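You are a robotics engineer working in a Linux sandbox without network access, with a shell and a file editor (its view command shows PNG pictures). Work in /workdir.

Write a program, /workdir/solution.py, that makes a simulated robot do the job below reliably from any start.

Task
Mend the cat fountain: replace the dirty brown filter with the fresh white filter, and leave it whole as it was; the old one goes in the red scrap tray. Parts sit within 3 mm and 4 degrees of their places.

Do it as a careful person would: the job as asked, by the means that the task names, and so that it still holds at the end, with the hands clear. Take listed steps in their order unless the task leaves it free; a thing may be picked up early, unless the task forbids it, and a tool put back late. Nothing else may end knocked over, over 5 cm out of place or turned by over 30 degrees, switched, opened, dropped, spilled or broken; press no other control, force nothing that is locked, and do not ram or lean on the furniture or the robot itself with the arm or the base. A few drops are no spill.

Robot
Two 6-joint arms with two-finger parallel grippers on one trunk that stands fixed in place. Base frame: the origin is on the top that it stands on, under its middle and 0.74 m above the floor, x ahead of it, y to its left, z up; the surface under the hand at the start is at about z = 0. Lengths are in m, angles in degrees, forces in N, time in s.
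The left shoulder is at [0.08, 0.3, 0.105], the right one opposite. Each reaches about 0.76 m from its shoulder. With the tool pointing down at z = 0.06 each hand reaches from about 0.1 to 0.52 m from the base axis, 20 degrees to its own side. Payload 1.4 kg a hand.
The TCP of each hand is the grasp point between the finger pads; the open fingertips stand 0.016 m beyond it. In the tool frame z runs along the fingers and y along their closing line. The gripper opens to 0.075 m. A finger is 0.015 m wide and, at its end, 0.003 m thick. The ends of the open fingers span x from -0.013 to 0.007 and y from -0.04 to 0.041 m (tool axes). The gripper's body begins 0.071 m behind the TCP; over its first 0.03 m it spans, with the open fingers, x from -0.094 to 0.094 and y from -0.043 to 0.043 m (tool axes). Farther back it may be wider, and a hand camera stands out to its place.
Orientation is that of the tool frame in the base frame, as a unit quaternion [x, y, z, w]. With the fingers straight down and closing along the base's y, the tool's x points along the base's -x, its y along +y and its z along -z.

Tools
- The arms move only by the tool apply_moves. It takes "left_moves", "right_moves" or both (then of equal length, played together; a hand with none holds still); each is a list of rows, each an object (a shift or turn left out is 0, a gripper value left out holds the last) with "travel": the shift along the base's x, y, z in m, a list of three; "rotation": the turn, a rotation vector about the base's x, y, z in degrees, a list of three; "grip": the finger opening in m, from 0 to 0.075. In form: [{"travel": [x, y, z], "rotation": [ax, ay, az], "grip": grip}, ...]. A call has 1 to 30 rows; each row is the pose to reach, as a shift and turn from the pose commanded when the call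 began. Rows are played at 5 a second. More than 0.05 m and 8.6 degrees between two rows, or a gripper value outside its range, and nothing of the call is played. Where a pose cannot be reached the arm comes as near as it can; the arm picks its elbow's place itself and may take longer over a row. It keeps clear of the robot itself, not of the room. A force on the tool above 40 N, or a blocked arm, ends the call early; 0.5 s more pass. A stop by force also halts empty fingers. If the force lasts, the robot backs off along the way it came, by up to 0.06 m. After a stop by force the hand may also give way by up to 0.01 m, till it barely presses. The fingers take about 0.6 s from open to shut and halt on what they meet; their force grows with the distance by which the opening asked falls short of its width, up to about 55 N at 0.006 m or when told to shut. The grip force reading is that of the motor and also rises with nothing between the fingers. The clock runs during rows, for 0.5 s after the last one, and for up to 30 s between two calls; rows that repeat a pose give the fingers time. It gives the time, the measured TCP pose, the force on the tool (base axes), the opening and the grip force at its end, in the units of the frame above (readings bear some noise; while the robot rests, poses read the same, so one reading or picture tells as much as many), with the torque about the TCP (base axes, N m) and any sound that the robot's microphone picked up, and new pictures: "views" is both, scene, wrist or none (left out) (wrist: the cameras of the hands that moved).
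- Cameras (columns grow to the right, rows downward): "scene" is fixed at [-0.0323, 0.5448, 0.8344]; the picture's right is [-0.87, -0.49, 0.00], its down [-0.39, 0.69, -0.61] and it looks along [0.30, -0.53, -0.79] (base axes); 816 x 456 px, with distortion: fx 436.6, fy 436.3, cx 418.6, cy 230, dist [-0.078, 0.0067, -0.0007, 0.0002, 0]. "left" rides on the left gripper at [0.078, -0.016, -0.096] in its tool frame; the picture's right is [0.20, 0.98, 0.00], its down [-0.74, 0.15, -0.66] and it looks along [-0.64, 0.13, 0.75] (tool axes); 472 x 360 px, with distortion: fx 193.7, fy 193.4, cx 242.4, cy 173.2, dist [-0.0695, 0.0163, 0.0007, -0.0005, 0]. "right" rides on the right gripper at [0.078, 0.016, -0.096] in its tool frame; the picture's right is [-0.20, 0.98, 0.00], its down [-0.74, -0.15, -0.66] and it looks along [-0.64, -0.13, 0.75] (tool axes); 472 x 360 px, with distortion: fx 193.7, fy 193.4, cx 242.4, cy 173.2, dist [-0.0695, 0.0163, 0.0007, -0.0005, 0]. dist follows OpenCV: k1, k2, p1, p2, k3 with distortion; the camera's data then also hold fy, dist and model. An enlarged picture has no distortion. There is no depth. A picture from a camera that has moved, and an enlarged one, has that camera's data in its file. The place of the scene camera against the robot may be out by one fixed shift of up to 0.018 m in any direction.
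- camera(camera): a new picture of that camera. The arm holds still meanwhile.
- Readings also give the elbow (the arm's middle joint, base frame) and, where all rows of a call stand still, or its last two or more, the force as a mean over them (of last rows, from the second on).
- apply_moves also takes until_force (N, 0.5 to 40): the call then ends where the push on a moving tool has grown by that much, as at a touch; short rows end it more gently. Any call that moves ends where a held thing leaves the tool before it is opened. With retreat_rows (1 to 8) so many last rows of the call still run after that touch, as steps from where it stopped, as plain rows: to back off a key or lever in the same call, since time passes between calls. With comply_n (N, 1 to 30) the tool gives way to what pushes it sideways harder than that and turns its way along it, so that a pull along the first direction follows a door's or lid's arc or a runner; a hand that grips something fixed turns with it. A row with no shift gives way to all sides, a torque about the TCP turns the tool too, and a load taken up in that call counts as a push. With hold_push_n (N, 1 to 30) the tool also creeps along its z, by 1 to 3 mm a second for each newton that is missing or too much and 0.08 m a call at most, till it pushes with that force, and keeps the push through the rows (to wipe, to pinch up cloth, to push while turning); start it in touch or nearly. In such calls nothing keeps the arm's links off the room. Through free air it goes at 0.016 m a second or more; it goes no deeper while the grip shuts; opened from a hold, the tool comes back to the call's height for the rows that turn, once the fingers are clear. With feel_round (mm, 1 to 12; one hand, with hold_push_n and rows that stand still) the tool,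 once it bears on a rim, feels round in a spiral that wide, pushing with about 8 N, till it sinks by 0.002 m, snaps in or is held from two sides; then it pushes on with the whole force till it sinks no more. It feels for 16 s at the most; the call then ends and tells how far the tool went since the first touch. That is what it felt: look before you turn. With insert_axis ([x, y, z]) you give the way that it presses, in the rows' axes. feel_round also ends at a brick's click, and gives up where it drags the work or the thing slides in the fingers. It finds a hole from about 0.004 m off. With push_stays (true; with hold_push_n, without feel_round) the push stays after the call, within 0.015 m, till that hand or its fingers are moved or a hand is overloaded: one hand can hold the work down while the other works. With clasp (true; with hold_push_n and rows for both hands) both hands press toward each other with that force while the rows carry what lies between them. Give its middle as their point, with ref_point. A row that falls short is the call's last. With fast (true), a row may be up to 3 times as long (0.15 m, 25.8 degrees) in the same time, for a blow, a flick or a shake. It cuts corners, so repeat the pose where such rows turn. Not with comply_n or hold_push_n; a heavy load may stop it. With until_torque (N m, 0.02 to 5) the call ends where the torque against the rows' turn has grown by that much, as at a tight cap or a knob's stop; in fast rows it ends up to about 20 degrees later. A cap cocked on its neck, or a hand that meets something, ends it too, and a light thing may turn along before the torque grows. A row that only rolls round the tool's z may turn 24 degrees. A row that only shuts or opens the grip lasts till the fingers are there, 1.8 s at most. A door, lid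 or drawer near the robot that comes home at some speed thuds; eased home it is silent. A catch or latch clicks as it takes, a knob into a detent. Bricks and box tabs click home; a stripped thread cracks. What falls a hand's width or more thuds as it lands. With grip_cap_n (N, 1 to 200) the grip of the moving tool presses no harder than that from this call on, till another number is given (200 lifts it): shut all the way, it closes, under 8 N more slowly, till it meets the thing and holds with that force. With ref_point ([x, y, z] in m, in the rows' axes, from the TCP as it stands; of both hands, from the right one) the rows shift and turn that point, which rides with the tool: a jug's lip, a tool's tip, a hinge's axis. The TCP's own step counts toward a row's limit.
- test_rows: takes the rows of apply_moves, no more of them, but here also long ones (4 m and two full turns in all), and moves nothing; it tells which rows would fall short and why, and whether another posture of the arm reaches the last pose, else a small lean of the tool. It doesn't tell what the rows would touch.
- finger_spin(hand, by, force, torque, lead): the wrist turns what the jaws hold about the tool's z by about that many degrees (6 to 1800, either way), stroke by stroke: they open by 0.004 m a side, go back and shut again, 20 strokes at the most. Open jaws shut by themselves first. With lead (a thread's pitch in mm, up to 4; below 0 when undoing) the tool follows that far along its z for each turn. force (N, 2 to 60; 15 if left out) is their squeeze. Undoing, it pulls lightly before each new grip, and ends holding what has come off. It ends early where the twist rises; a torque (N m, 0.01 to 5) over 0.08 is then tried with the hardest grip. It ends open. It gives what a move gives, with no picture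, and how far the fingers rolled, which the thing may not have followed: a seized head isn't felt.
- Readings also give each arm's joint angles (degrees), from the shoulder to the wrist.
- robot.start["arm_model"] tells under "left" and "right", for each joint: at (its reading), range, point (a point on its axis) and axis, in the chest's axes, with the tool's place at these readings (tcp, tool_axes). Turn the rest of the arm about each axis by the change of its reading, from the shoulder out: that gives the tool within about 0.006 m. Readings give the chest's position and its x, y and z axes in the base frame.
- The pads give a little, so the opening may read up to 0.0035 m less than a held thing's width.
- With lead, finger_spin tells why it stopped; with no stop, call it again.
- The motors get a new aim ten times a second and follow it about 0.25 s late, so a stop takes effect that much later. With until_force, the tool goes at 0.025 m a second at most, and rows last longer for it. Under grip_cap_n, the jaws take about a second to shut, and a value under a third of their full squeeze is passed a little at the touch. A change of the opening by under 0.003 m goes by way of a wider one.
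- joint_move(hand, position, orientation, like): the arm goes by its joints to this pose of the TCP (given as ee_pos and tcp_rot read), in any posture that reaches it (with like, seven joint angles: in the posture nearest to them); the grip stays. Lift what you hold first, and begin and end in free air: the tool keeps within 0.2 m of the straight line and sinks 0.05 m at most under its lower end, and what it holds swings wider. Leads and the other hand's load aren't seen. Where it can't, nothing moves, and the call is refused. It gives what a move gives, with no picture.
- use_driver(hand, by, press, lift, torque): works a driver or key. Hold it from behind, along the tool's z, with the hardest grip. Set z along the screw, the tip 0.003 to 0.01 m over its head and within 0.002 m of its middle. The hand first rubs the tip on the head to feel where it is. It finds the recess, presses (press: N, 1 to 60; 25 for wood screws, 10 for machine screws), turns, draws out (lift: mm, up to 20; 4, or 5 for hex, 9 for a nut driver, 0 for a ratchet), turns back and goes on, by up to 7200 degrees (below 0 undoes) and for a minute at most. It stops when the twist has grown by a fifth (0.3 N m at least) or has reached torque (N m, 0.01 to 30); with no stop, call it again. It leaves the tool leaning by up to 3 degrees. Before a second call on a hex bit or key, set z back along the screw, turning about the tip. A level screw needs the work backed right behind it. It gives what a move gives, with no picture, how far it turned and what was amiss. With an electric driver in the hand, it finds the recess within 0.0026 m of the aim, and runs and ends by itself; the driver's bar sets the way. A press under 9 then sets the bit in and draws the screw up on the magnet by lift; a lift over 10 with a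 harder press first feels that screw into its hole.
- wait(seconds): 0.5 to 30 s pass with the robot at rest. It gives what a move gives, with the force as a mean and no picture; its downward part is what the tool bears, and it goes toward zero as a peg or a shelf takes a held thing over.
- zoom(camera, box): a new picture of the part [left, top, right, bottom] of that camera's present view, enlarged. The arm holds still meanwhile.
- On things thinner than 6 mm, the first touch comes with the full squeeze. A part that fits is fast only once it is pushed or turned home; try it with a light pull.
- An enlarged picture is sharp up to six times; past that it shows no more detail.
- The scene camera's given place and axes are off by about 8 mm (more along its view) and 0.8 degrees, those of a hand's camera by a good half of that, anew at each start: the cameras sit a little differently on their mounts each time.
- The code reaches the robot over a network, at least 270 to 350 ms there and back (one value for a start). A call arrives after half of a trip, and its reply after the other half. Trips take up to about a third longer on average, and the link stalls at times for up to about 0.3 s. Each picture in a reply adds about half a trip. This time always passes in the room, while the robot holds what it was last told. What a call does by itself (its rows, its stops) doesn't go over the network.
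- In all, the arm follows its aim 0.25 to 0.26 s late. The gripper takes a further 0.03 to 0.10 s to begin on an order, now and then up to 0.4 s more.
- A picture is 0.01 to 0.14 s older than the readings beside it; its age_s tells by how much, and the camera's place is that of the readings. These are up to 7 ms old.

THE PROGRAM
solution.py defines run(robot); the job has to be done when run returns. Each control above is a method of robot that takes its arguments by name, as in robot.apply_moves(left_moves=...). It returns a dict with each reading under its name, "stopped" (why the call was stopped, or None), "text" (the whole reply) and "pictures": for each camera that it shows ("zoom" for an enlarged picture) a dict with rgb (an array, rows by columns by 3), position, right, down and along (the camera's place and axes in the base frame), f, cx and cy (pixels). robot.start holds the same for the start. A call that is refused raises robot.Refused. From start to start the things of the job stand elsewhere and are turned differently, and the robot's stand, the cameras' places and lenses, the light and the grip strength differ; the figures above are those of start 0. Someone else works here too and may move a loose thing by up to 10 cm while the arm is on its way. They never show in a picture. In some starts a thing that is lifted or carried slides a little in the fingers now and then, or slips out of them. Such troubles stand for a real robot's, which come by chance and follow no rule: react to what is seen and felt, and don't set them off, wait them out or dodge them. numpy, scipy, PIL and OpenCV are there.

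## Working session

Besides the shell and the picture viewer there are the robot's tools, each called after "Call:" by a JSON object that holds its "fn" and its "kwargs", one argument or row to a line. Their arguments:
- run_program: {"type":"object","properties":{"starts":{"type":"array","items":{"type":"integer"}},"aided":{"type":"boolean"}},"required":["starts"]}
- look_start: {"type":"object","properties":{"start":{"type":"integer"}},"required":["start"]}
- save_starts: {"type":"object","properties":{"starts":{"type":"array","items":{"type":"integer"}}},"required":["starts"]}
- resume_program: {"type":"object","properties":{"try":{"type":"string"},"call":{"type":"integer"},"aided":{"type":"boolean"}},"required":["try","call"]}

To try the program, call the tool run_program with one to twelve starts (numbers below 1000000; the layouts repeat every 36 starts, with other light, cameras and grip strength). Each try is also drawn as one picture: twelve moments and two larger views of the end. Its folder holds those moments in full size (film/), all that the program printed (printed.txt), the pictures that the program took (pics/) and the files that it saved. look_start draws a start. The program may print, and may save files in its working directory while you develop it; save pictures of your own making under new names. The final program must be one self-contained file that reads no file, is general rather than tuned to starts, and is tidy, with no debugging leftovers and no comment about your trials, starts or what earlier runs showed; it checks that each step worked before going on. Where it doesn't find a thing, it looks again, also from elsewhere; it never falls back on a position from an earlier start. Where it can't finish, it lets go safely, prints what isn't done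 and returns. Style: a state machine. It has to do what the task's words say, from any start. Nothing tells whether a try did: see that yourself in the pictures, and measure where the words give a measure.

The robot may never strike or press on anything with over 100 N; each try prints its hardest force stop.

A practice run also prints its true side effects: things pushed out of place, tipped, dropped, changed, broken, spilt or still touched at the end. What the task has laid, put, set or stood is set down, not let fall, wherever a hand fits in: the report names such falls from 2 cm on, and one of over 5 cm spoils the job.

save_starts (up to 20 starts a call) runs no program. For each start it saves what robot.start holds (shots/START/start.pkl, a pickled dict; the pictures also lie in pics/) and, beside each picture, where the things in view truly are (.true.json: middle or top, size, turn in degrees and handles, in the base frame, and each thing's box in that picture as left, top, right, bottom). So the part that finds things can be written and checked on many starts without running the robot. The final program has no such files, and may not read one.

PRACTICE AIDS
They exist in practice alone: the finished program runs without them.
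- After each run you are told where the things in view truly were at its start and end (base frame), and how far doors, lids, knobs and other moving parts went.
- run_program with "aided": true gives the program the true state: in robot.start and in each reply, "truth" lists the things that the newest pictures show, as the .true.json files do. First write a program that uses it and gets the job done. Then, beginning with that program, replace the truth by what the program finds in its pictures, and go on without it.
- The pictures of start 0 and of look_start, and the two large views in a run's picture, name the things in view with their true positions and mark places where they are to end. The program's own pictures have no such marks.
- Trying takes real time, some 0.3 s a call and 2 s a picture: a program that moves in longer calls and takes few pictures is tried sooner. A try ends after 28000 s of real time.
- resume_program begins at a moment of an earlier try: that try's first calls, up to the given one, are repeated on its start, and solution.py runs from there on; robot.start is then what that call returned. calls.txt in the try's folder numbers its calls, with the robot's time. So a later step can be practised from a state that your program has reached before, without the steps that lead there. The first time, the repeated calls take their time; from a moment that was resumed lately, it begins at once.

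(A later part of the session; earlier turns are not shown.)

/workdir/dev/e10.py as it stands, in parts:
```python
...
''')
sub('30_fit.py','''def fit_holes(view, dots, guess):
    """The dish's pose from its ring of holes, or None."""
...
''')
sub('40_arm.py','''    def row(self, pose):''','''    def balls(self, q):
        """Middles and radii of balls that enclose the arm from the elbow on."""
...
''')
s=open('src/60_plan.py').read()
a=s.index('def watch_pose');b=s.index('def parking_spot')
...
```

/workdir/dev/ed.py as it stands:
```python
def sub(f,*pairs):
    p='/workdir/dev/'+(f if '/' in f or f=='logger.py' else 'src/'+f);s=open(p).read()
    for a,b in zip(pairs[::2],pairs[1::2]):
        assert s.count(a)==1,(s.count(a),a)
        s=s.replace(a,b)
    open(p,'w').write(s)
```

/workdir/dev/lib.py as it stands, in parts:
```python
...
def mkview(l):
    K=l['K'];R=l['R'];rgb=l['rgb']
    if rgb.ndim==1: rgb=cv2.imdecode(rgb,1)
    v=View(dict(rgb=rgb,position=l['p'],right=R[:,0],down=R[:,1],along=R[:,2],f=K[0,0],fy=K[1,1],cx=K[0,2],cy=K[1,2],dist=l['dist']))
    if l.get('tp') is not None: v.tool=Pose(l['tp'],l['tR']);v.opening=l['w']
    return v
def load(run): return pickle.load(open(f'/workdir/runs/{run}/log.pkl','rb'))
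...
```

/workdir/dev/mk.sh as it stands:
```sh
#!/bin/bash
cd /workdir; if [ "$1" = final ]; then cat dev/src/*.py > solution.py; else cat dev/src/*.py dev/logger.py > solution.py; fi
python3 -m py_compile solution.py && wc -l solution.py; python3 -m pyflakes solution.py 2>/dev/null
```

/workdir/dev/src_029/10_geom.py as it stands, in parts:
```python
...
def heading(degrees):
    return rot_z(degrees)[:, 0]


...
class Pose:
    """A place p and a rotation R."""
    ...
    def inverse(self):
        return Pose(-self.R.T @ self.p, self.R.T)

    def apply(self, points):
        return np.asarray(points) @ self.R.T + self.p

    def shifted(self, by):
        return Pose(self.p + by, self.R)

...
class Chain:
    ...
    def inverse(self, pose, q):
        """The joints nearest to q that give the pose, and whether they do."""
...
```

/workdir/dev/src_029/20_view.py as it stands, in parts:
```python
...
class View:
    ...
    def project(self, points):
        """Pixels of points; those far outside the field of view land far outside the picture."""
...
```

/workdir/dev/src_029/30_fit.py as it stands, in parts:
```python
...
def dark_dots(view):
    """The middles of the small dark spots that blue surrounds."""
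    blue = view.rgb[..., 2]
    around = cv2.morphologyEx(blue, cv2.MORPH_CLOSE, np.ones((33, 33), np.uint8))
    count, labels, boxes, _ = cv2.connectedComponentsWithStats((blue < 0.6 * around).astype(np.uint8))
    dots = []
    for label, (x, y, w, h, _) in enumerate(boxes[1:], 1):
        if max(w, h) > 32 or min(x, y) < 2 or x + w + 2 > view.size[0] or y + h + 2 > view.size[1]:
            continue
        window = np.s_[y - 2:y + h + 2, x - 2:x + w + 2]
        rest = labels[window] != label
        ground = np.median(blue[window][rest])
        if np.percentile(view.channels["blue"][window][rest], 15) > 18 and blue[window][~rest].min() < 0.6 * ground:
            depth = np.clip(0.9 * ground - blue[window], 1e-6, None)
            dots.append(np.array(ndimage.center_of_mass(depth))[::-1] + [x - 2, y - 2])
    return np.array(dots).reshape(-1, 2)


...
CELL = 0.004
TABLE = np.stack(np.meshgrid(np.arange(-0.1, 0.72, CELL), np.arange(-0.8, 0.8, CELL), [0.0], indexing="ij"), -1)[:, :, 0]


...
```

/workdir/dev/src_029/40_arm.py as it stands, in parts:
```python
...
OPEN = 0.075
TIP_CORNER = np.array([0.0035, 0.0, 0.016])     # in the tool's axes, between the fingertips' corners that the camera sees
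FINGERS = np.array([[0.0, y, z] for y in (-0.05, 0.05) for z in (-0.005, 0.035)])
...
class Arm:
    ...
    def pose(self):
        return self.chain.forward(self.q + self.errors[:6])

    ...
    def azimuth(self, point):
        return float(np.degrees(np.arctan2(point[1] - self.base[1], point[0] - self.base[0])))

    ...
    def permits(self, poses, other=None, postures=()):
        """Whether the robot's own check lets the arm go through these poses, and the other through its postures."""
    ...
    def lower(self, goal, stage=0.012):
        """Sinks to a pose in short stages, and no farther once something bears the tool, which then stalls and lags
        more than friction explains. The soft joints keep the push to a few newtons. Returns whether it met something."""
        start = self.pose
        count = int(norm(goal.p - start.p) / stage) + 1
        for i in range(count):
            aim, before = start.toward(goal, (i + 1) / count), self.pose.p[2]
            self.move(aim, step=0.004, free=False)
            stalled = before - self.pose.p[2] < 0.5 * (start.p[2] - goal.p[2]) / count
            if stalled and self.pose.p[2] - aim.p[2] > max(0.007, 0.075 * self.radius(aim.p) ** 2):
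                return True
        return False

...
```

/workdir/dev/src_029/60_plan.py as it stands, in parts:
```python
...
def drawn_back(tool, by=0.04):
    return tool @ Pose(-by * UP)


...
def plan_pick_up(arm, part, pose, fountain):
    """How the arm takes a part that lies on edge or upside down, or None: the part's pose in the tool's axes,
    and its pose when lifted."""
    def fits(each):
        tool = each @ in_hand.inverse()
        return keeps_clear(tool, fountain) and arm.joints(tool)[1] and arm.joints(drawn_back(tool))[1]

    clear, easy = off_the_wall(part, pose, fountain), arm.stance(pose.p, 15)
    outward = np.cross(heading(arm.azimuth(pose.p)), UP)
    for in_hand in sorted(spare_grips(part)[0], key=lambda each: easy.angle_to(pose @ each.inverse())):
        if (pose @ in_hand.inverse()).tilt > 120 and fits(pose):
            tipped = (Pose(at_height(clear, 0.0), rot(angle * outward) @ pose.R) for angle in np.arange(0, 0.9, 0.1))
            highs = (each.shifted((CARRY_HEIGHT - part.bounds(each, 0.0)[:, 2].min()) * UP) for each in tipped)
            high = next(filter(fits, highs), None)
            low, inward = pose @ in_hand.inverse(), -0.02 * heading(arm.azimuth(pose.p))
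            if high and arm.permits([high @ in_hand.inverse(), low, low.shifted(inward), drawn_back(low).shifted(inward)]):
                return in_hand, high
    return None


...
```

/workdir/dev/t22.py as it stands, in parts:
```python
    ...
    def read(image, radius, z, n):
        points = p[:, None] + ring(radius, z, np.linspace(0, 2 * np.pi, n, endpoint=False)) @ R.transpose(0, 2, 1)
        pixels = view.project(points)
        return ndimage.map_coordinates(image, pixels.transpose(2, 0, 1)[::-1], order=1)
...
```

```bash
cd /workdir/dev; python3 - <<'P'
from ed import sub
sub('30_fit.py', '''TABLE = np.stack(np.meshgrid(np.arange(-0.1, 0.72, CELL), np.arange(-0.8, 0.8, CELL), [0.0], indexing="ij"), -1)[:, :, 0]
''', '''TABLE = np.moveaxis(np.mgrid[-0.1:0.72:CELL, -0.8:0.8:CELL, 0:1][..., 0], 0, -1)     # a grid of points on the table
''', '''    count, labels, boxes, _ = cv2.connectedComponentsWithStats(''', '''    _, labels, boxes, _ = cv2.connectedComponentsWithStats(''')
sub('40_arm.py', '''# in the tool's axes, between the fingertips' corners that the camera sees''', '''# tool axes: between the fingertips' corners that the camera sees''',
'''        """Sinks to a pose in short stages, and no farther once something bears the tool, which then stalls and lags
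        more than friction explains. The soft joints keep the push to a few newtons. Returns whether it met something."""''',
'''        """Sinks to a pose in short stages, and no farther once something bears the tool, which then stalls and lags
        more than friction explains. The soft joints keep the push small. Returns whether it met something."""''')
sub('60_plan.py', '''            low, inward = pose @ in_hand.inverse(), -0.02 * heading(arm.azimuth(pose.p))
            if high and arm.permits([high @ in_hand.inverse(), low, low.shifted(inward), drawn_back(low).shifted(inward)]):
''', '''            low = pose @ in_hand.inverse()
            nearer = low.shifted(-0.02 * heading(arm.azimuth(pose.p)))
            if high and arm.permits([high @ in_hand.inverse(), low, nearer, drawn_back(nearer)]):
''')
s=open('src/10_geom.py').read(); open('src/10_geom.py','w').write(s.rstrip('\n')+'\n')
import numpy as np
CELL=0.004
A=np.stack(np.meshgrid(np.arange(-0.1, 0.72, CELL), np.arange(-0.8, 0.8, CELL), [0.0], indexing="ij"), -1)[:, :, 0]
B=np.moveaxis(np.mgrid[-0.1:0.72:CELL, -0.8:0.8:CELL, 0:1][..., 0], 0, -1)
print(A.shape,B.shape,np.abs(A-B).max() if A.shape==B.shape else None, B.dtype)
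P
./mk.sh final; python3 lint.py; sed -n 140,152p ../solution.py
```

```text
(205, 400, 3) (205, 400, 3) 1.3322676295501878e-15 float64
1651 solution.py
unused global run
undefined set()
            tool, shift, turn = self.jacobian(q)
            miss = np.r_[pose.p - tool.p, 0.2 * rot_vector(pose.R @ tool.R.T)]
            if norm(miss) < 2e-5:
                return q, True
            J = np.vstack([shift, 0.2 * turn])
            step = np.degrees(np.linalg.solve(J.T @ J + 1e-5 * np.eye(6), J.T @ miss))
            q += step * min(1.0, 20.0 / np.abs(step).max())
        return q, False


# ---------------------------------------------------------------- pictures

class View:
```

```bash
cd /workdir/dev; ./mk.sh; grep -n "^INJECT" ../solution.py
```

```text
1758 solution.py
1727:INJECT = None; STOP_AT = -1
```

Call:
{"fn": "run_program", "kwargs": {
  "starts": [140,141,142,143,144,145,146,147,148,149,150,151],
  "aided": true
}}

```text
start 140: the program ran to its end; ended at 633 s after 414 calls; force stops 0; side effects: none; picture: runs/031_start140/film.png
truly, at the start (base frame, m): fountain basin middle [0.356, 0.193, 0.063], turned -84.0 degrees; fresh white filter middle [0.132, 0.12, 0.013], turned -115.0 degrees; blue fountain dish middle [0.356, 0.193, 0.095], turned -84.0 degrees; daisy spout middle [0.356, 0.193, 0.13], turned -84.0 degrees; scrap tray top [0.237, 0.442, 0.004], turned -100.0 degrees; red scrap tray middle [0.237, 0.442, 0.013], turned -100.0 degrees; leaflet middle [0.613, 0.109, 0.133], turned -90.0 degrees
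truly, at the end (base frame, m): fountain basin middle [0.356, 0.193, 0.063], turned -84.0 degrees; blue fountain dish middle [0.356, 0.193, 0.095], turned -124.0 degrees; daisy spout middle [0.356, 0.193, 0.13], turned -83.0 degrees; dirty brown filter middle [0.236, 0.442, 0.017], turned -28.0 degrees; scrap tray top [0.237, 0.442, 0.004], turned -100.0 degrees; red scrap tray middle [0.237, 0.442, 0.013], turned -100.0 degrees; leaflet middle [0.613, 0.109, 0.133], turned -90.0 degrees
CARRY: the left arm was stopped (stopped in row 15 (left hand): the held thing left the tool; the commanded pose is now the measured one)
The fountain is whole, with the fresh filter in it; the dirty one lies in the tray.

start 141: the program ran to its end; ended at 652 s after 436 calls; force stops 0; side effects: none; picture: runs/031_start141/film.png
truly, at the start (base frame, m): fountain basin middle [0.214, -0.001, 0.063], turned -58.0 degrees; fresh white filter middle [0.226, -0.246, 0.013], turned -114.0 degrees; blue fountain dish middle [0.214, -0.001, 0.095], turned -58.0 degrees; daisy spout middle [0.214, -0.001, 0.13], turned -58.0 degrees; red scrap tray middle [0.256, 0.264, 0.013], turned -74.0 degrees; leaflet middle [0.564, -0.104, 0.133], turned -72.0 degrees; can of pet food middle [0.65, 0.58, 0.055], turned -82.0 degrees
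truly, at the end (base frame, m): fountain basin middle [0.214, -0.001, 0.063], turned -58.0 degrees; blue fountain dish middle [0.214, -0.001, 0.095], turned -59.0 degrees; daisy spout middle [0.214, -0.001, 0.13], turned -59.0 degrees; dirty brown filter middle [0.258, 0.264, 0.017], turned 1.0 degrees; scrap tray top [0.256, 0.264, 0.004], turned -74.0 degrees; red scrap tray middle [0.256, 0.264, 0.013], turned -74.0 degrees; leaflet middle [0.564, -0.104, 0.133], turned -72.0 degrees
GRASP: the dish has moved
The fountain is whole, with the fresh filter in it; the dirty one lies in the tray.

start 142: the program ran to its end; ended at 604 s after 386 calls; force stops 0; side effects: none; picture: runs/031_start142/film.png
truly, at the start (base frame, m): fountain basin middle [0.33, -0.032, 0.063], turned -145.0 degrees; fresh white filter middle [0.324, -0.276, 0.013], turned 140.0 degrees; blue fountain dish middle [0.33, -0.032, 0.095], turned -145.0 degrees; daisy spout middle [0.33, -0.032, 0.13], turned -145.0 degrees; scrap tray top [0.297, 0.246, 0.004], turned -103.0 degrees; red scrap tray middle [0.297, 0.246, 0.013], turned -103.0 degrees; leaflet middle [0.582, 0.052, 0.133], turned -90.0 degrees; can of pet food middle [0.65, 0.58, 0.055], turned -82.0 degrees
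truly, at the end (base frame, m): fountain basin middle [0.33, -0.032, 0.063], turned -145.0 degrees; blue fountain dish middle [0.331, -0.033, 0.095], turned -145.0 degrees; daisy spout middle [0.33, -0.032, 0.13], turned -145.0 degrees; dirty brown filter middle [0.298, 0.247, 0.017], turned -107.0 degrees; scrap tray top [0.297, 0.247, 0.004], turned -103.0 degrees; red scrap tray middle [0.297, 0.247, 0.013], turned -103.0 degrees; leaflet middle [0.582, 0.052, 0.133], turned -90.0 degrees
The fountain is whole, with the fresh filter in it; the dirty one lies in the tray.

start 143: the program ran to its end; ended at 720 s after 466 calls; force stops 0; side effects: none; picture: runs/031_start143/film.png
truly, at the start (base frame, m): fountain basin middle [0.238, 0.007, 0.063], turned -97.0 degrees; fresh white filter middle [0.241, -0.275, 0.013], turned 66.0 degrees; blue fountain dish middle [0.238, 0.007, 0.095], turned -97.0 degrees; daisy spout middle [0.238, 0.007, 0.13], turned -97.0 degrees; scrap tray top [0.243, 0.252, 0.004], turned -97.0 degrees; red scrap tray middle [0.243, 0.252, 0.013], turned -97.0 degrees; leaflet middle [0.527, 0.064, 0.133], turned -98.0 degrees; can of pet food middle [0.65, 0.58, 0.055], turned -82.0 degrees
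truly, at the end (base frame, m): fountain basin middle [0.237, 0.007, 0.063], turned -97.0 degrees; blue fountain dish middle [0.237, 0.006, 0.095], turned -97.0 degrees; daisy spout middle [0.237, 0.007, 0.13], turned -96.0 degrees; dirty brown filter middle [0.241, 0.254, 0.017], turned -31.0 degrees; scrap tray top [0.243, 0.252, 0.004], turned -97.0 degrees; red scrap tray middle [0.243, 0.252, 0.013], turned -97.0 degrees; leaflet middle [0.527, 0.064, 0.133], turned -98.0 degrees
LIFT: the left arm was stopped (stopped in row 9 (left hand): the held thing left the tool; the commanded pose is now the measured one)
LIFT: the left arm was stopped (stopped in row 20 (left hand): the held thing left the tool; the commanded pose is now the measured one)
The fountain is whole, with the fresh filter in it; the dirty one lies in the tray.

start 144: the program ran to its end; ended at 887 s after 550 calls; force stops 0; side effects: none; picture: runs/031_start144/film.png
truly, at the start (base frame, m): fountain basin middle [0.285, -0.052, 0.063], turned -140.0 degrees; fresh white filter middle [0.374, -0.279, 0.013], turned -178.0 degrees; blue fountain dish middle [0.285, -0.052, 0.095], turned -140.0 degrees; daisy spout middle [0.285, -0.052, 0.13], turned -140.0 degrees; scrap tray top [0.267, 0.284, 0.004], turned -68.0 degrees; red scrap tray middle [0.267, 0.284, 0.013], turned -68.0 degrees; leaflet middle [0.622, 0.014, 0.133], turned -88.0 degrees; can of pet food middle [0.65, 0.58, 0.055], turned -82.0 degrees
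truly, at the end (base frame, m): fountain basin middle [0.285, -0.052, 0.063], turned -140.0 degrees; blue fountain dish middle [0.283, -0.052, 0.095], turned -140.0 degrees; daisy spout middle [0.285, -0.052, 0.13], turned 84.0 degrees; dirty brown filter middle [0.268, 0.284, 0.017], turned -79.0 degrees; scrap tray top [0.267, 0.284, 0.004], turned -68.0 degrees; red scrap tray middle [0.267, 0.284, 0.013], turned -68.0 degrees
CARRY: the right arm was stopped (stopped in row 20 (right hand): the held thing left the tool; the commanded pose is now the measured one)
The fountain is whole, with the fresh filter in it; the dirty one lies in the tray.

start 145: the program ran to its end; ended at 774 s after 493 calls; force stops 0; side effects: none; picture: runs/031_start145/film.png
truly, at the start (base frame, m): fountain basin middle [0.306, -0.006, 0.063], turned -64.0 degrees; fresh white filter middle [0.26, -0.307, 0.013], turned 177.0 degrees; blue fountain dish middle [0.306, -0.006, 0.095], turned -64.0 degrees; daisy spout middle [0.306, -0.006, 0.13], turned -64.0 degrees; scrap tray top [0.326, 0.287, 0.004], turned -93.0 degrees; red scrap tray middle [0.326, 0.287, 0.013], turned -93.0 degrees; leaflet middle [0.634, 0.024, 0.133], turned -90.0 degrees; can of pet food middle [0.65, 0.58, 0.055], turned -82.0 degrees
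truly, at the end (base frame, m): fountain basin middle [0.306, -0.006, 0.063], turned -64.0 degrees; blue fountain dish middle [0.305, -0.007, 0.095], turned -64.0 degrees; daisy spout middle [0.306, -0.006, 0.13], turned 160.0 degrees; dirty brown filter middle [0.326, 0.288, 0.017], turned -15.0 degrees; scrap tray top [0.326, 0.287, 0.004], turned -93.0 degrees; red scrap tray middle [0.326, 0.287, 0.013], turned -93.0 degrees
CARRY: the right arm was stopped (stopped in row 26 (right hand): the held thing left the tool; the commanded pose is now the measured one)
The fountain is whole, with the fresh filter in it; the dirty one lies in the tray.

start 146: the program ran to its end; ended at 580 s after 376 calls; force stops 0; side effects: none; picture: runs/031_start146/film.png
truly, at the start (base frame, m): fountain basin middle [0.235, 0.0, 0.063], turned -84.0 degrees; fresh white filter middle [0.397, -0.202, 0.013], turned -127.0 degrees; blue fountain dish middle [0.235, 0.0, 0.095], turned -84.0 degrees; daisy spout middle [0.235, 0.0, 0.13], turned -84.0 degrees; scrap tray top [0.262, 0.26, 0.004], turned -56.0 degrees; red scrap tray middle [0.262, 0.26, 0.013], turned -56.0 degrees; leaflet middle [0.609, 0.079, 0.133], turned -90.0 degrees; can of pet food middle [0.65, 0.58, 0.055], turned -82.0 degrees
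truly, at the end (base frame, m): fountain basin middle [0.235, 0.0, 0.063], turned -84.0 degrees; blue fountain dish middle [0.235, 0.0, 0.095], turned -84.0 degrees; daisy spout middle [0.235, 0.0, 0.13], turned -84.0 degrees; dirty brown filter middle [0.263, 0.259, 0.017], turned -24.0 degrees; scrap tray top [0.263, 0.261, 0.004], turned -56.0 degrees; red scrap tray middle [0.263, 0.261, 0.013], turned -56.0 degrees; leaflet middle [0.609, 0.079, 0.133], turned -90.0 degrees
The fountain is whole, with the fresh filter in it; the dirty one lies in the tray.

start 147: the program ran to its end; ended at 570 s after 376 calls; force stops 0; side effects: none; picture: runs/031_start147/film.png
truly, at the start (base frame, m): fountain basin middle [0.298, 0.027, 0.063], turned -97.0 degrees; fresh white filter middle [0.294, -0.253, 0.013], turned -120.0 degrees; blue fountain dish middle [0.298, 0.027, 0.095], turned -97.0 degrees; daisy spout middle [0.298, 0.027, 0.13], turned -97.0 degrees; scrap tray top [0.365, 0.263, 0.004], turned -95.0 degrees; red scrap tray middle [0.365, 0.263, 0.013], turned -95.0 degrees; leaflet middle [0.604, -0.009, 0.133], turned -95.0 degrees; can of pet food middle [0.65, 0.58, 0.055], turned -82.0 degrees
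truly, at the end (base frame, m): fountain basin middle [0.298, 0.027, 0.063], turned -97.0 degrees; blue fountain dish middle [0.3, 0.026, 0.095], turned -97.0 degrees; daisy spout middle [0.298, 0.027, 0.13], turned -97.0 degrees; dirty brown filter middle [0.365, 0.265, 0.017], turned -53.0 degrees; scrap tray top [0.365, 0.263, 0.004], turned -95.0 degrees; red scrap tray middle [0.365, 0.263, 0.013], turned -95.0 degrees
The fountain is whole, with the fresh filter in it; the dirty one lies in the tray.

start 148: the program ran to its end; ended at 635 s after 422 calls; force stops 0; side effects: none; picture: runs/031_start148/film.png
truly, at the start (base frame, m): fountain basin middle [0.229, -0.016, 0.063], turned -136.0 degrees; fresh white filter middle [0.261, -0.299, 0.013], turned 50.0 degrees; blue fountain dish middle [0.229, -0.016, 0.095], turned -136.0 degrees; daisy spout middle [0.229, -0.016, 0.13], turned -136.0 degrees; scrap tray top [0.261, 0.296, 0.004], turned -115.0 degrees; red scrap tray middle [0.261, 0.296, 0.013], turned -115.0 degrees; leaflet middle [0.523, -0.132, 0.133], turned -86.0 degrees; can of pet food middle [0.65, 0.58, 0.055], turned -82.0 degrees
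truly, at the end (base frame, m): fountain basin middle [0.229, -0.016, 0.063], turned -136.0 degrees; blue fountain dish middle [0.229, -0.017, 0.095], turned -136.0 degrees; dirty brown filter middle [0.262, 0.296, 0.017], turned -64.0 degrees; scrap tray top [0.261, 0.296, 0.004], turned -115.0 degrees; red scrap tray middle [0.261, 0.296, 0.013], turned -115.0 degrees; leaflet middle [0.523, -0.132, 0.133], turned -86.0 degrees
The fountain is whole, with the fresh filter in it; the dirty one lies in the tray.

start 149: the program ran to its end; ended at 597 s after 385 calls; force stops 0; side effects: none; picture: runs/031_start149/film.png
truly, at the start (base frame, m): fountain basin middle [0.255, -0.065, 0.063], turned -85.0 degrees; fresh white filter middle [0.285, -0.424, 0.013], turned 66.0 degrees; blue fountain dish middle [0.255, -0.065, 0.095], turned -85.0 degrees; daisy spout middle [0.255, -0.065, 0.13], turned -85.0 degrees; leaflet middle [0.526, -0.139, 0.133], turned -88.0 degrees; red scrap tray middle [0.296, 0.152, 0.013], turned -95.0 degrees; can of pet food middle [0.65, 0.48, 0.055], turned -82.0 degrees
truly, at the end (base frame, m): fountain basin middle [0.255, -0.065, 0.063], turned -85.0 degrees; blue fountain dish middle [0.254, -0.067, 0.095], turned -85.0 degrees; daisy spout middle [0.255, -0.065, 0.13], turned -85.0 degrees; dirty brown filter middle [0.296, 0.153, 0.017], turned -57.0 degrees; scrap tray top [0.296, 0.152, 0.004], turned -95.0 degrees; red scrap tray middle [0.296, 0.152, 0.013], turned -95.0 degrees; leaflet middle [0.526, -0.139, 0.133], turned -88.0 degrees
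The fountain is whole, with the fresh filter in it; the dirty one lies in the tray.

start 150: the program ran to its end; ended at 644 s after 416 calls; force stops 0; side effects: none; picture: runs/031_start150/film.png
truly, at the start (base frame, m): fountain basin middle [0.238, -0.059, 0.063], turned -70.0 degrees; fresh white filter middle [0.28, -0.316, 0.013], turned 145.0 degrees; blue fountain dish middle [0.238, -0.059, 0.095], turned -70.0 degrees; daisy spout middle [0.238, -0.059, 0.13], turned -70.0 degrees; red scrap tray middle [0.272, 0.274, 0.013], turned -115.0 degrees; leaflet middle [0.552, 0.117, 0.133], turned -80.0 degrees; can of pet food middle [0.65, 0.58, 0.055], turned -82.0 degrees
truly, at the end (base frame, m): fountain basin middle [0.238, -0.059, 0.063], turned -70.0 degrees; blue fountain dish middle [0.237, -0.06, 0.095], turned -70.0 degrees; daisy spout middle [0.238, -0.059, 0.13], turned -70.0 degrees; dirty brown filter middle [0.273, 0.275, 0.017], turned -12.0 degrees; scrap tray top [0.272, 0.274, 0.004], turned -115.0 degrees; red scrap tray middle [0.272, 0.274, 0.013], turned -115.0 degrees; leaflet middle [0.552, 0.117, 0.133], turned -80.0 degrees
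GRASP: the fresh filter has moved
The fountain is whole, with the fresh filter in it; the dirty one lies in the tray.

start 151: the program ran to its end; ended at 597 s after 383 calls; force stops 0; side effects: none; picture: runs/031_start151/film.png
truly, at the start (base frame, m): fountain basin middle [0.231, -0.033, 0.063], turned -84.0 degrees; fresh white filter middle [0.304, -0.261, 0.013], turned 76.0 degrees; blue fountain dish middle [0.231, -0.033, 0.095], turned -84.0 degrees; daisy spout middle [0.231, -0.033, 0.13], turned -84.0 degrees; scrap tray top [0.294, 0.297, 0.004], turned -120.0 degrees; red scrap tray middle [0.294, 0.297, 0.013], turned -120.0 degrees; leaflet middle [0.598, -0.006, 0.133], turned -83.0 degrees; can of pet food middle [0.65, 0.58, 0.055], turned -82.0 degrees
truly, at the end (base frame, m): fountain basin middle [0.231, -0.033, 0.063], turned -84.0 degrees; blue fountain dish middle [0.23, -0.034, 0.095], turned -84.0 degrees; daisy spout middle [0.231, -0.033, 0.13], turned -84.0 degrees; dirty brown filter middle [0.295, 0.298, 0.017], turned -21.0 degrees; scrap tray top [0.294, 0.297, 0.004], turned -120.0 degrees; red scrap tray middle [0.294, 0.297, 0.013], turned -120.0 degrees
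The fountain is whole, with the fresh filter in it; the dirty one lies in the tray.
```

```bash
cd /workdir/dev; cat > t36.py <<'P'
import pickle, glob, sys, numpy as np
for d in sorted(glob.glob('/workdir/runs/%s_start*' % sys.argv[1])):
    try: L = pickle.load(open(d + '/log.pkl', 'rb'))
    except Exception as e: continue
    seq = []
    for e in L:
        t = e['truth']
        if 'blue fountain dish' in t and 'fountain basin' in t:
            a, b = t['blue fountain dish'], t['fountain basin']
            off = (np.array(a['centre']) - b['centre'])[:2] * 1e3
            if np.hypot(*off) < 8 and a['centre'][2] < 0.102:
                s = (e['tag'].split()[1], tuple(np.round(off, 1)), a['centre'][2], a['tilt'])
                if not seq or seq[-1][1:] != s[1:]: seq.append(s)
    print(d[-8:], *['%s %s z%s t%s |' % (s[0], list(map(float, s[1])), s[2], s[3]) for s in seq[-5:]])
print(a)
P
python3 t36.py 031; grep -n -A22 "^SEAT ('dish" ../runs/031_start147/log.txt
```

```text
start140 wake [0.0, 0.0] z0.095 t0 | seat [1.0, 0.0] z0.099 t0 | check [0.0, 0.0] z0.095 t0 |
start141 wake [0.0, 0.0] z0.095 t0 | seat [2.0, 0.0] z0.097 t0 | seat [0.0, -1.0] z0.097 t0 | check [0.0, 0.0] z0.095 t0 |
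start142 seat [1.0, 0.0] z0.1 t0 | seat [0.0, 1.0] z0.1 t0 | seat [1.0, 0.0] z0.1 t0 | seat [0.0, -2.0] z0.1 t0 | check [1.0, -1.0] z0.095 t0 |
start143 wake [0.0, 0.0] z0.095 t0 | find [-1.0, -1.0] z0.095 t0 | seat [0.0, -1.0] z0.101 t0 | check [0.0, -1.0] z0.095 t0 |
start144 wake [0.0, 0.0] z0.095 t0 | seat [-1.0, -1.0] z0.095 t0 | seat [-2.0, -1.0] z0.095 t0 | check [-2.0, 0.0] z0.095 t0 |
start145 wake [0.0, 0.0] z0.095 t0 | seat [0.0, -1.0] z0.1 t0 | seat [-1.0, -1.0] z0.1 t0 | check [-1.0, -1.0] z0.095 t0 |
start146 wake [0.0, 0.0] z0.095 t0 | seat [1.0, 0.0] z0.097 t0 | seat [0.0, 0.0] z0.096 t0 | check [0.0, 0.0] z0.095 t0 |
start147 seat [1.0, -1.0] z0.1 t0 | seat [0.0, -1.0] z0.101 t0 | seat [1.0, -1.0] z0.101 t0 | seat [0.0, 0.0] z0.1 t0 | check [2.0, -1.0] z0.095 t0 |
start148 wake [0.0, 0.0] z0.095 t0 | seat [0.0, -1.0] z0.1 t0 | check [0.0, -1.0] z0.095 t0 |
start149 wake [0.0, 0.0] z0.095 t0 | seat [0.0, -1.0] z0.099 t0 | seat [0.0, 0.0] z0.1 t0 | check [-1.0, -2.0] z0.095 t0 |
start150 wake [0.0, 0.0] z0.095 t0 | seat [0.0, 0.0] z0.099 t0 | check [-1.0, -1.0] z0.095 t0 |
start151 wake [0.0, 0.0] z0.095 t0 | seat [-1.0, -1.0] z0.099 t0 | seat [-1.0, 0.0] z0.099 t0 | seat [-1.0, -1.0] z0.099 t1 | check [-1.0, -1.0] z0.095 t0 |
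{'name': 'blue fountain dish', 'centre': [0.23, -0.034, 0.095], 'size': [0.182, 0.182, 0.029], 'yaw': -84.0, 'tilt': 0, 'foot_top_z': [0.08, 0.109]}
205:SEAT ('dish', 'onto the pipe')  call 303 t=462
206-   #93 r dish: [307.   30.2 113.3] tilt 0.2 yaw 3.3 d=[ 1.8  0.6 -1.1]  [true [300, 28] z 113 tilt 0 yaw -97.0]
207-   #93 r basin: [305.2  30.2  -0.1] tilt 0.3 yaw 3.9 d=[-0.   0.  -0.1]  [true [298, 27] z 0 tilt 0 yaw -97.0]
208-  => [  1.6   0.5 113.4] tilt 0.3 yaw 3.3
209-   lower r=0.36: False off [-0.  -1.   0.3] lags [1.2, 1.0, 0.3]
210-   #94 r dish: [306.1  29.1  85.7] tilt 0.3 yaw 3.5 d=[ 2.4  0.9 -0.5]  [true [299, 26] z 85 tilt 0 yaw -97.0]
211-   #94 r basin: [305.2  30.    0.1] tilt 0.2 yaw 3.9 d=[ 0.  -0.3  0.1]  [true [298, 27] z 0 tilt 0 yaw -97.0]
212-  => [ 0.7 -0.8 85.7] tilt 0.3 yaw 3.5
213-   #95 r dish: [305.6  28.4  85.9] tilt 0.1 yaw 3.4 d=[ 1.2 -0.1 -0.2]  [true [298, 26] z 86 tilt 0 yaw -97.0]
214-   #95 r basin: [305.2  29.9   0.1] tilt 0.2 yaw 3.9 d=[ 0.  -0.1  0.1]  [true [298, 27] z 0 tilt 0 yaw -97.0]
215-  => [ 0.1 -1.3 85.9] tilt 0.3 yaw 3.4
216-   #96 r dish: [305.8  28.9  85.9] tilt 0.1 yaw 3.3 d=[ 1.3 -0.1 -0.6]  [true [299, 26] z 86 tilt 0 yaw -97.0]
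217-   #96 r basin: [305.2  29.9   0. ] tilt 0.2 yaw 3.9 d=[-0.  0.  0.]  [true [298, 27] z 0 tilt 0 yaw -97.0]
218-  => [ 0.4 -0.9 85.9] tilt 0.3 yaw 3.3
219-   #97 r dish: [305.6  29.6  85.3] tilt 0.1 yaw 3.4 d=[ 1.3 -0.3 -0.4]  [true [298, 27] z 85 tilt 0 yaw -97.0]
220-   #97 r basin: [305.3  29.9   0.1] tilt 0.2 yaw 3.9 d=[ 0.1 -0.   0.1]  [true [298, 27] z 0 tilt 0 yaw -97.0]
221-  => [ 0.  -0.2 85.2] tilt 0.1 yaw 3.4
222-   lower r=0.36: False off [ 1.1 -0.6  3.9] lags [3.9]
223-RELEASE ('dish', 'onto the pipe')  call 315 t=476
224-   grip 0.0586 -> 0.0582
225-CHECK ('dish', 'onto the pipe')  call 319 t=486
226-   #98 l dish: [306.5  29.2  79.9] tilt 0.3 yaw 3.6 d=[ 0.8 -0.  -0.6]  [true [300, 26] z 80 tilt 0 yaw -97.0]
227-PLAN ('daisy', 'onto the pipe')  call 320 t=486
```

```bash
cd /workdir/dev; cat > t37.py <<'P'
import pickle, glob, sys, numpy as np
from collections import Counter
C = Counter(); M = []
for d in sorted(glob.glob('/workdir/runs/0*_start*')):
    try: L = pickle.load(open(d + '/log.pkl', 'rb'))
    except Exception as e: continue
    last = None; worst = 0
    for e in L:
        t = e['truth']
        if 'blue fountain dish' in t and 'fountain basin' in t:
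            a, b = t['blue fountain dish'], t['fountain basin']
            off = (np.array(a['centre']) - b['centre'])[:2] * 1e3
            if np.hypot(*off) < 9 and a['centre'][2] < 0.125 and a['tilt'] < 2:
                worst = max(worst, np.hypot(*off))
                if e['tag'].split()[1] == 'inspect': last = off
    if last is not None: C[round(float(np.hypot(*last)), 1)] += 1
    M.append((round(float(worst), 1), d[-12:]))
print(sorted(C.items())); print(sorted(M)[-12:])
P
python3 t37.py; grep -n -A26 "^SEAT ('dish" ../runs/031_start144/log.txt;  grep -n -A16 "^SEAT ('dish" ../runs/031_start149/log.txt; ls ../runs/031_start149; cat ../shots/0/pics/*left.true.json | head -50
```

```text
206:SEAT ('dish', 'onto the pipe')  call 331 t=506
207-   #97 l dish: [294.8 -55.3 104.7] tilt 0.8 yaw -0.4 d=[ 0.5 -0.8 -0.5]  [true [284, -53] z 104 tilt 1 yaw -140.0]
208-   #97 l basin: [296.  -54.2  -0.4] tilt 0.0 yaw -0.6 d=[ 0.1  0.  -0.4]  [true [285, -52] z 0 tilt 0 yaw -140.0]
209-  => [ -1.2  -1.1 105. ] tilt 0.8 yaw -0.4
210-   lower r=0.34: False off [-0.3 -0.7 -4.5] lags [-4.0, -4.5]
211-   #98 l dish: [295.8 -55.2  80.2] tilt 0.1 yaw -0.6 d=[ 0.8 -0.9 -0.4]  [true [284, -53] z 80 tilt 0 yaw -140.0]
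212-   #98 l basin: [296.  -54.1  -0.1] tilt 0.0 yaw -0.6 d=[-0.   0.1 -0.1]  [true [285, -52] z 0 tilt 0 yaw -140.0]
213-  => [-0.3 -1.  80.3] tilt 0.1 yaw -0.6
214-   #99 l dish: [295.5 -55.5  80.2] tilt 0.2 yaw -0.5 d=[ 2.  -1.9 -0.3]  [true [284, -53] z 80 tilt 0 yaw -140.0]
215-   #99 l basin: [296.  -54.   -0.1] tilt 0.1 yaw -0.6 d=[ 0.   0.1 -0.1]  [true [285, -52] z 0 tilt 0 yaw -140.0]
216-  => [-0.6 -1.4 80.3] tilt 0.1 yaw -0.5
217-   #100 l dish: [294.8 -54.8  80.3] tilt 0.1 yaw -0.6 d=[ 1.9 -1.3 -0.2]  [true [283, -53] z 80 tilt 0 yaw -140.0]
218-   #100 l basin: [296.1 -53.9  -0.2] tilt 0.0 yaw -0.6 d=[ 0.1  0.1 -0.2]  [true [285, -52] z 0 tilt 0 yaw -140.0]
219-  => [-1.3 -0.8 80.5] tilt 0.1 yaw -0.6
220-   #101 l dish: [294.8 -54.7  80.4] tilt 0.2 yaw -0.6 d=[ 1.2 -0.9 -0.2]  [true [283, -53] z 80 tilt 0 yaw -140.0]
221-   #101 l basin: [296.1 -53.8  -0.1] tilt 0.0 yaw -0.6 d=[-0.1  0.1 -0.1]  [true [285, -52] z 0 tilt 0 yaw -140.0]
222-  => [-1.4 -0.8 80.5] tilt 0.2 yaw -0.6
223-   lower r=0.34: False off [ 0.1 -0.3  3.9] lags [3.9]
224-RELEASE ('dish', 'onto the pipe')  call 342 t=518
225-   grip 0.0586 -> 0.0587
226-CHECK ('dish', 'onto the pipe')  call 346 t=529
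227-   #102 r dish: [294.7 -53.4  80.4] tilt 0.0 yaw -0.9 d=[0.7 0.4 0.4]  [true [283, -52] z 80 tilt 0 yaw -140.0]
228-PLAN ('daisy', 'onto the pipe')  call 347 t=529
229-   plan right ('lean 15', '[294.7 -53.4 112. ] tilt 0.0 yaw -5.9', 'r 0.29 0.34')
230-APPROACH ('daisy', 'onto the pipe')  call 349 t=529
231-   #103 r daisy: [  93.8 -589.6    2. ] tilt 0.9 yaw -135.5 d=[ 0.1 -0.5 -0.6]  [true [89, -592] z 0 tilt 0 yaw 90.0]
232-   plan right ('lean 15', '[294.7 -53.4 112. ] tilt 0.0 yaw -5.9', 'r 0.29 0.34')
198:SEAT ('dish', 'onto the pipe')  call 292 t=469
199-   #91 l dish: [256.7 -72.3 112.1] tilt 0.3 yaw -6.5 d=[2.4 0.1 0.8]  [true [255, -65] z 111 tilt 0 yaw -85.0]
200-   #91 l basin: [256.  -73.2   1.1] tilt 0.1 yaw -6.5 d=[0.  0.  1.1]  [true [255, -65] z 0 tilt 0 yaw -85.0]
201-  => [  0.4   0.9 111. ] tilt 0.2 yaw -6.5
202-   lower r=0.30: False off [ 0.2 -0.8 -0.7] lags [1.0, -0.9, -0.7]
203-   #92 l dish: [256.7 -74.   85.5] tilt 0.3 yaw -6.7 d=[2.5 0.2 0.9]  [true [255, -66] z 84 tilt 0 yaw -85.0]
204-   #92 l basin: [256.  -73.    1.1] tilt 0.1 yaw -6.5 d=[0.  0.1 1.1]  [true [255, -65] z 0 tilt 0 yaw -85.0]
205-  => [ 0.5 -0.9 84.4] tilt 0.3 yaw -6.7
206-   #93 l dish: [256.7 -74.1  85.6] tilt 0.3 yaw -6.5 d=[ 3.6 -0.8  0.5]  [true [255, -66] z 84 tilt 0 yaw -85.0]
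207-   #93 l basin: [256.  -73.2   1.2] tilt 0.1 yaw -6.5 d=[ 0.  -0.2  1.2]  [true [255, -65] z 0 tilt 0 yaw -85.0]
208-  => [ 0.6 -0.8 84.4] tilt 0.3 yaw -6.5
209-   #94 l dish: [256.1 -73.3  86.4] tilt 0.2 yaw -6.8 d=[ 4.  -1.   0.4]  [true [255, -65] z 85 tilt 0 yaw -85.0]
210-   #94 l basin: [256.  -73.2   1.2] tilt 0.1 yaw -6.5 d=[-0.  -0.   1.2]  [true [255, -65] z 0 tilt 0 yaw -85.0]
211-  => [-0.1  0.  85.2] tilt 0.2 yaw -6.8
212-   lower r=0.30: False off [-0.5 -1.1  3.3] lags [3.3]
213-RELEASE ('dish', 'onto the pipe')  call 302 t=482
214-   grip 0.0586 -> 0.0585
calls.txt
film
film.png
log.pkl
log.txt
pics
printed.txt
solution.py
{"time_s": 0.0, "things": [{"name": "fountain basin", "centre": [0.285, -0.052, 0.063], "size": [0.18, 0.18, 0.125], "yaw": -140.0, "tilt": 0, "foot_top_z": [0.0, 0.125]}, {"name": "fresh white filter", "centre": [0.374, -0.279, 0.013], "size": [0.126, 0.126, 0.026], "yaw": -178.0, "tilt": 0, "foot_top_z": [0.0, 0.026]}, {"name": "blue fountain dish", "centre": [0.285, -0.052, 0.095], "size": [0.182, 0.182, 0.029], "yaw": -140.0, "tilt": 0, "foot_top_z": [0.08, 0.109]}, {"name": "daisy spout", "centre": [0.285, -0.052, 0.13], "size": [0.07, 0.07, 0.036], "yaw": -140.0, "tilt": 0, "foot_top_z": [0.112, 0.148]}, {"name": "scrap tray", "top": [0.267, 0.284, 0.004], "size": [0.184, 0.164], "yaw": -68.0}, {"name": "red scrap tray", "centre": [0.267, 0.284, 0.013], "size": [0.19, 0.17, 0.025], "yaw": -68.0, "tilt": 0, "foot_top_z": [0.0, 0.025], "box": [141, -16, 423, 83]}, {"name": "leaflet", "centre": [0.622, 0.014, 0.133], "size": [0.42, 0.193, 0.265], "yaw": -88.0, "tilt": 0, "foot_top_z": [0.0, 0.265], "box": [-11, 140, 186, 365]}, {"name": "can of pet food", "centre": [0.65, 0.58, 0.055], "size": [0.075, 0.075, 0.11], "yaw": -82.0, "tilt":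 0, "foot_top_z": [0.0, 0.11], "box": [354, 238, 396, 312]}]}Traceback (most recent call last):
  File "/workdir/dev/t37.py", line 9, in <module>
    t = e['truth']
        ~^^^^^^^^^
KeyError: 'truth'
```

```bash
cd /workdir/dev; sed -i "s/t = e\['truth'\]/t = e.get('truth') or {}/; s/e\['tag'\].split()\[1\]/e['tag'].split()[-1]/" t37.py; sed -i "s/if 'blue fountain dish' in t and/if isinstance(t, dict) and 'blue fountain dish' in t and/" t37.py; python3 t37.py
```

```text
[(0.0, 11), (1.0, 15), (1.4, 23), (2.0, 4), (2.2, 5)]
[(2.2, '019_start116'), (2.2, '019_start117'), (2.2, '019_start118'), (2.2, '019_start120'), (2.2, '020_start131'), (2.2, '020_start134'), (2.2, '031_start143'), (2.2, '031_start144'), (2.2, '031_start147'), (2.2, '031_start149'), (2.2, 's/014_start5'), (2.2, 's/015_start0')]
```

```bash
cd /workdir/dev; cat show.py | head -30; grep -n "dish" ../runs/031_start147/log.txt | sed -n 12,40p | cut -c1-150
```

```text
exec(open('/workdir/dev/lib.py').read())
TH={t.name:t for t in (BASIN,DISH,DAISY,FRESH_FILTER,DIRTY_FILTER,TRAY)}
def covs(f): return [Cover(Pose(c[0],c[1]),*c[2:]) for c in f['covers']]
def pic(l):
    v=mkview(l);P=[];G=[]
    for f in l['fits']:
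        if f['pose'] is not None:
            p=Pose(*f['pose']);m,n,px,g=match_edges(v,TH[f['name']],p,0.001,covs(f));P+=list(p.apply(m));G+=list(g)
    return draw(v,np.array(P),2,G,l['tag']+' '+l['side'][0]+' '+' '.join(f['name'][:5]+('' if f['pose'] is not None else '-') for f in l['fits']))
if __name__=='__main__':
    L=load(sys.argv[1]);idx=[]
    for a in sys.argv[2].split(','):
        a=[int(x) for x in a.split('-')];idx+=list(range(a[0],min(a[-1]+1,len(L))))
    n=2 if len(idx)<=4 else 3 if len(idx)<=6 else 4 if len(idx)<=12 else 5
    sheet([pic(L[i]) for i in idx],n,(1600//n,1600//n*360//472))
56:   #36 l dish: [304.2  28.5  80.3] tilt 0.3 yaw 3.4 d=[-1.6 -1.5  0.3]  [true [298, 27] z 80 tilt 0 yaw -97.0]
58:GRASP ('dish', 'aside')  call 98 t=162
60:   #37 l dish: [303.4  28.9  80.2] tilt 0.2 yaw 3.5 d=[-0.8  0.3 -0.2]  [true [298, 27] z 80 tilt 0 yaw -97.0]
62:   #38 l dish: [303.6  29.1  80.3] tilt 0.2 yaw 3.5 d=[0.2 0.3 0.1]  [true [298, 27] z 80 tilt 0 yaw -97.0]
63:   #39 l dish: [303.5  29.3  80.3] tilt 0.1 yaw 3.5 d=[-0.1  0.2  0. ]  [true [298, 27] z 80 tilt 0 yaw -97.0]
64:   #40 l dish: [303.6  29.4  80.2] tilt 0.1 yaw 3.5 d=[ 0.1  0.  -0.1]  [true [298, 27] z 80 tilt 0 yaw -97.0]
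66:LIFT ('dish', 'aside')  call 118 t=188
67:   #41 l dish: [303.3  30.8 138.6] tilt 0.1 yaw 3.6 d=[-0.3 -0.1  0.2]  [true [297, 29] z 138 tilt 0 yaw -97.0]
68:CARRY ('dish', 'aside')  call 120 t=191
69:   #42 l dish: [261.2 525.1 138.8] tilt 0.4 yaw 99.3 d=[0.1 0.2 0.5]  [true [262, 518] z 135 tilt 2 yaw -1.0]
70:SET_DOWN ('dish', 'aside')  call 122 t=198
71:   #43 l dish: [267.3 526.2  52.3] tilt 0.7 yaw 99.6 d=[0.  0.4 0.1]  [true [268, 520] z 48 tilt 2 yaw -1.0]
74:   #44 l dish: [263.6 524.5   0.4] tilt 1.4 yaw 99.8 d=[-0.4 -0.1  0.3]  [true [266, 517] z 0 tilt 0 yaw -1.0]
75:RELEASE ('dish', 'aside')  call 134 t=215
77:CHECK ('dish', 'aside')  call 137 t=221
78:   #45 l dish: [263.6 525.7   0.8] tilt 1.8 yaw 99.9 d=[0.  0.9 0.4]  [true [266, 517] z 0 tilt 0 yaw -1.0]
159:PLAN ('dish', 'onto the pipe')  call 253 t=388
161:APPROACH ('dish', 'onto the pipe')  call 256 t=393
162:   #77 l dish: [262.8 526.8   0.2] tilt 2.0 yaw 99.8 d=[-0.8  1.1 -0.6]  [true [266, 517] z 0 tilt 0 yaw -1.0]
164:GRASP ('dish', 'onto the pipe')  call 260 t=399
166:   #78 l dish: [262.9 526.2   0.5] tilt 2.0 yaw 99.9 d=[ 0.2 -0.7  0.3]  [true [266, 517] z 0 tilt 0 yaw -1.0]
168:   #79 l dish: [263.4 524.4  -0. ] tilt 1.8 yaw 99.8 d=[ 0.4 -1.7 -0.6]  [true [266, 517] z 0 tilt 0 yaw -1.0]
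169:   #80 l dish: [263.4 525.4  -0. ] tilt 1.8 yaw 99.8 d=[-0.  1.  0.]  [true [266, 517] z 0 tilt 0 yaw -1.0]
171:LIFT ('dish', 'onto the pipe')  call 280 t=427
172:   #81 l dish: [263.1 523.5 133.4] tilt 2.3 yaw 102.6 d=[ 0.4  0.2 -2.8]  [true [264, 516] z 132 tilt 1 yaw 2.0]
173:CARRY ('dish', 'onto the pipe')  call 282 t=432
174:   #82 l dish: [302.2  30.9 140. ] tilt 0.2 yaw 3.5 d=[0.4 0.3 0. ]  [true [297, 29] z 140 tilt 0 yaw -97.0]
175:AIM ('dish', 'onto the pipe')  call 284 t=439
178:   #84 l dish: [301.7  31.  140.5] tilt 0.3 yaw 3.3 d=[-0.5  0.1  0.5]  [true [296, 29] z 140 tilt 0 yaw -97.0]
```

```bash
cd /workdir/dev; cat > t38.py <<'P'
exec(open('/workdir/dev/lib.py').read())
L=load('031_start147'); out=[]
for n in (39,79,98):
    v=mkview(L[n]); p=Pose(*L[n]['fits'][0]['pose'])
    g=np.arange(-0.025,0.025,0.0001); X,Y=np.meshgrid(g,g)
    pts=p.apply(np.stack([X,Y,0*X+0.029],-1)); px=v.project(pts).astype(np.float32)
    im=cv2.remap(v.rgb.astype(np.uint8),px[...,0],px[...,1],cv2.INTER_CUBIC)
    for r in (75,100,125):
        for a in np.radians(np.arange(0,360,15)): cv2.circle(im,(int(250+r*np.cos(a)),int(250+r*np.sin(a))),1,(255,0,0),-1)
    out.append(im)
cv2.imwrite('a.jpg',np.hstack(out)[...,::-1])
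P
python3 t38.py
```

```text
(no output)
```

View /workdir/dev/a.jpg

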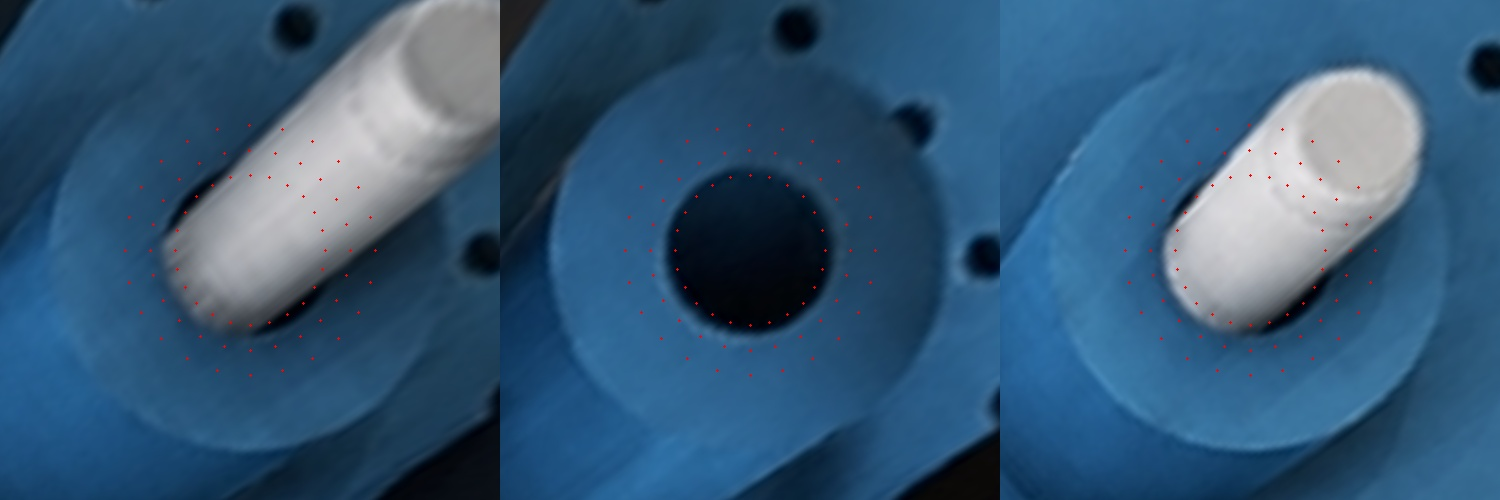

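```bash
cd /workdir/dev; rm -rf src_031; cp -r src src_031; ./mk.sh final; python3 lint.py; grep -n -i -E "truth|pickle|open\(|logger|inject" ../solution.py; md5sum ../solution.py
```

```text
1651 solution.py
unused global run
undefined set()
eb8c228afb07e7e5911a03bd51014907  ../solution.py
```

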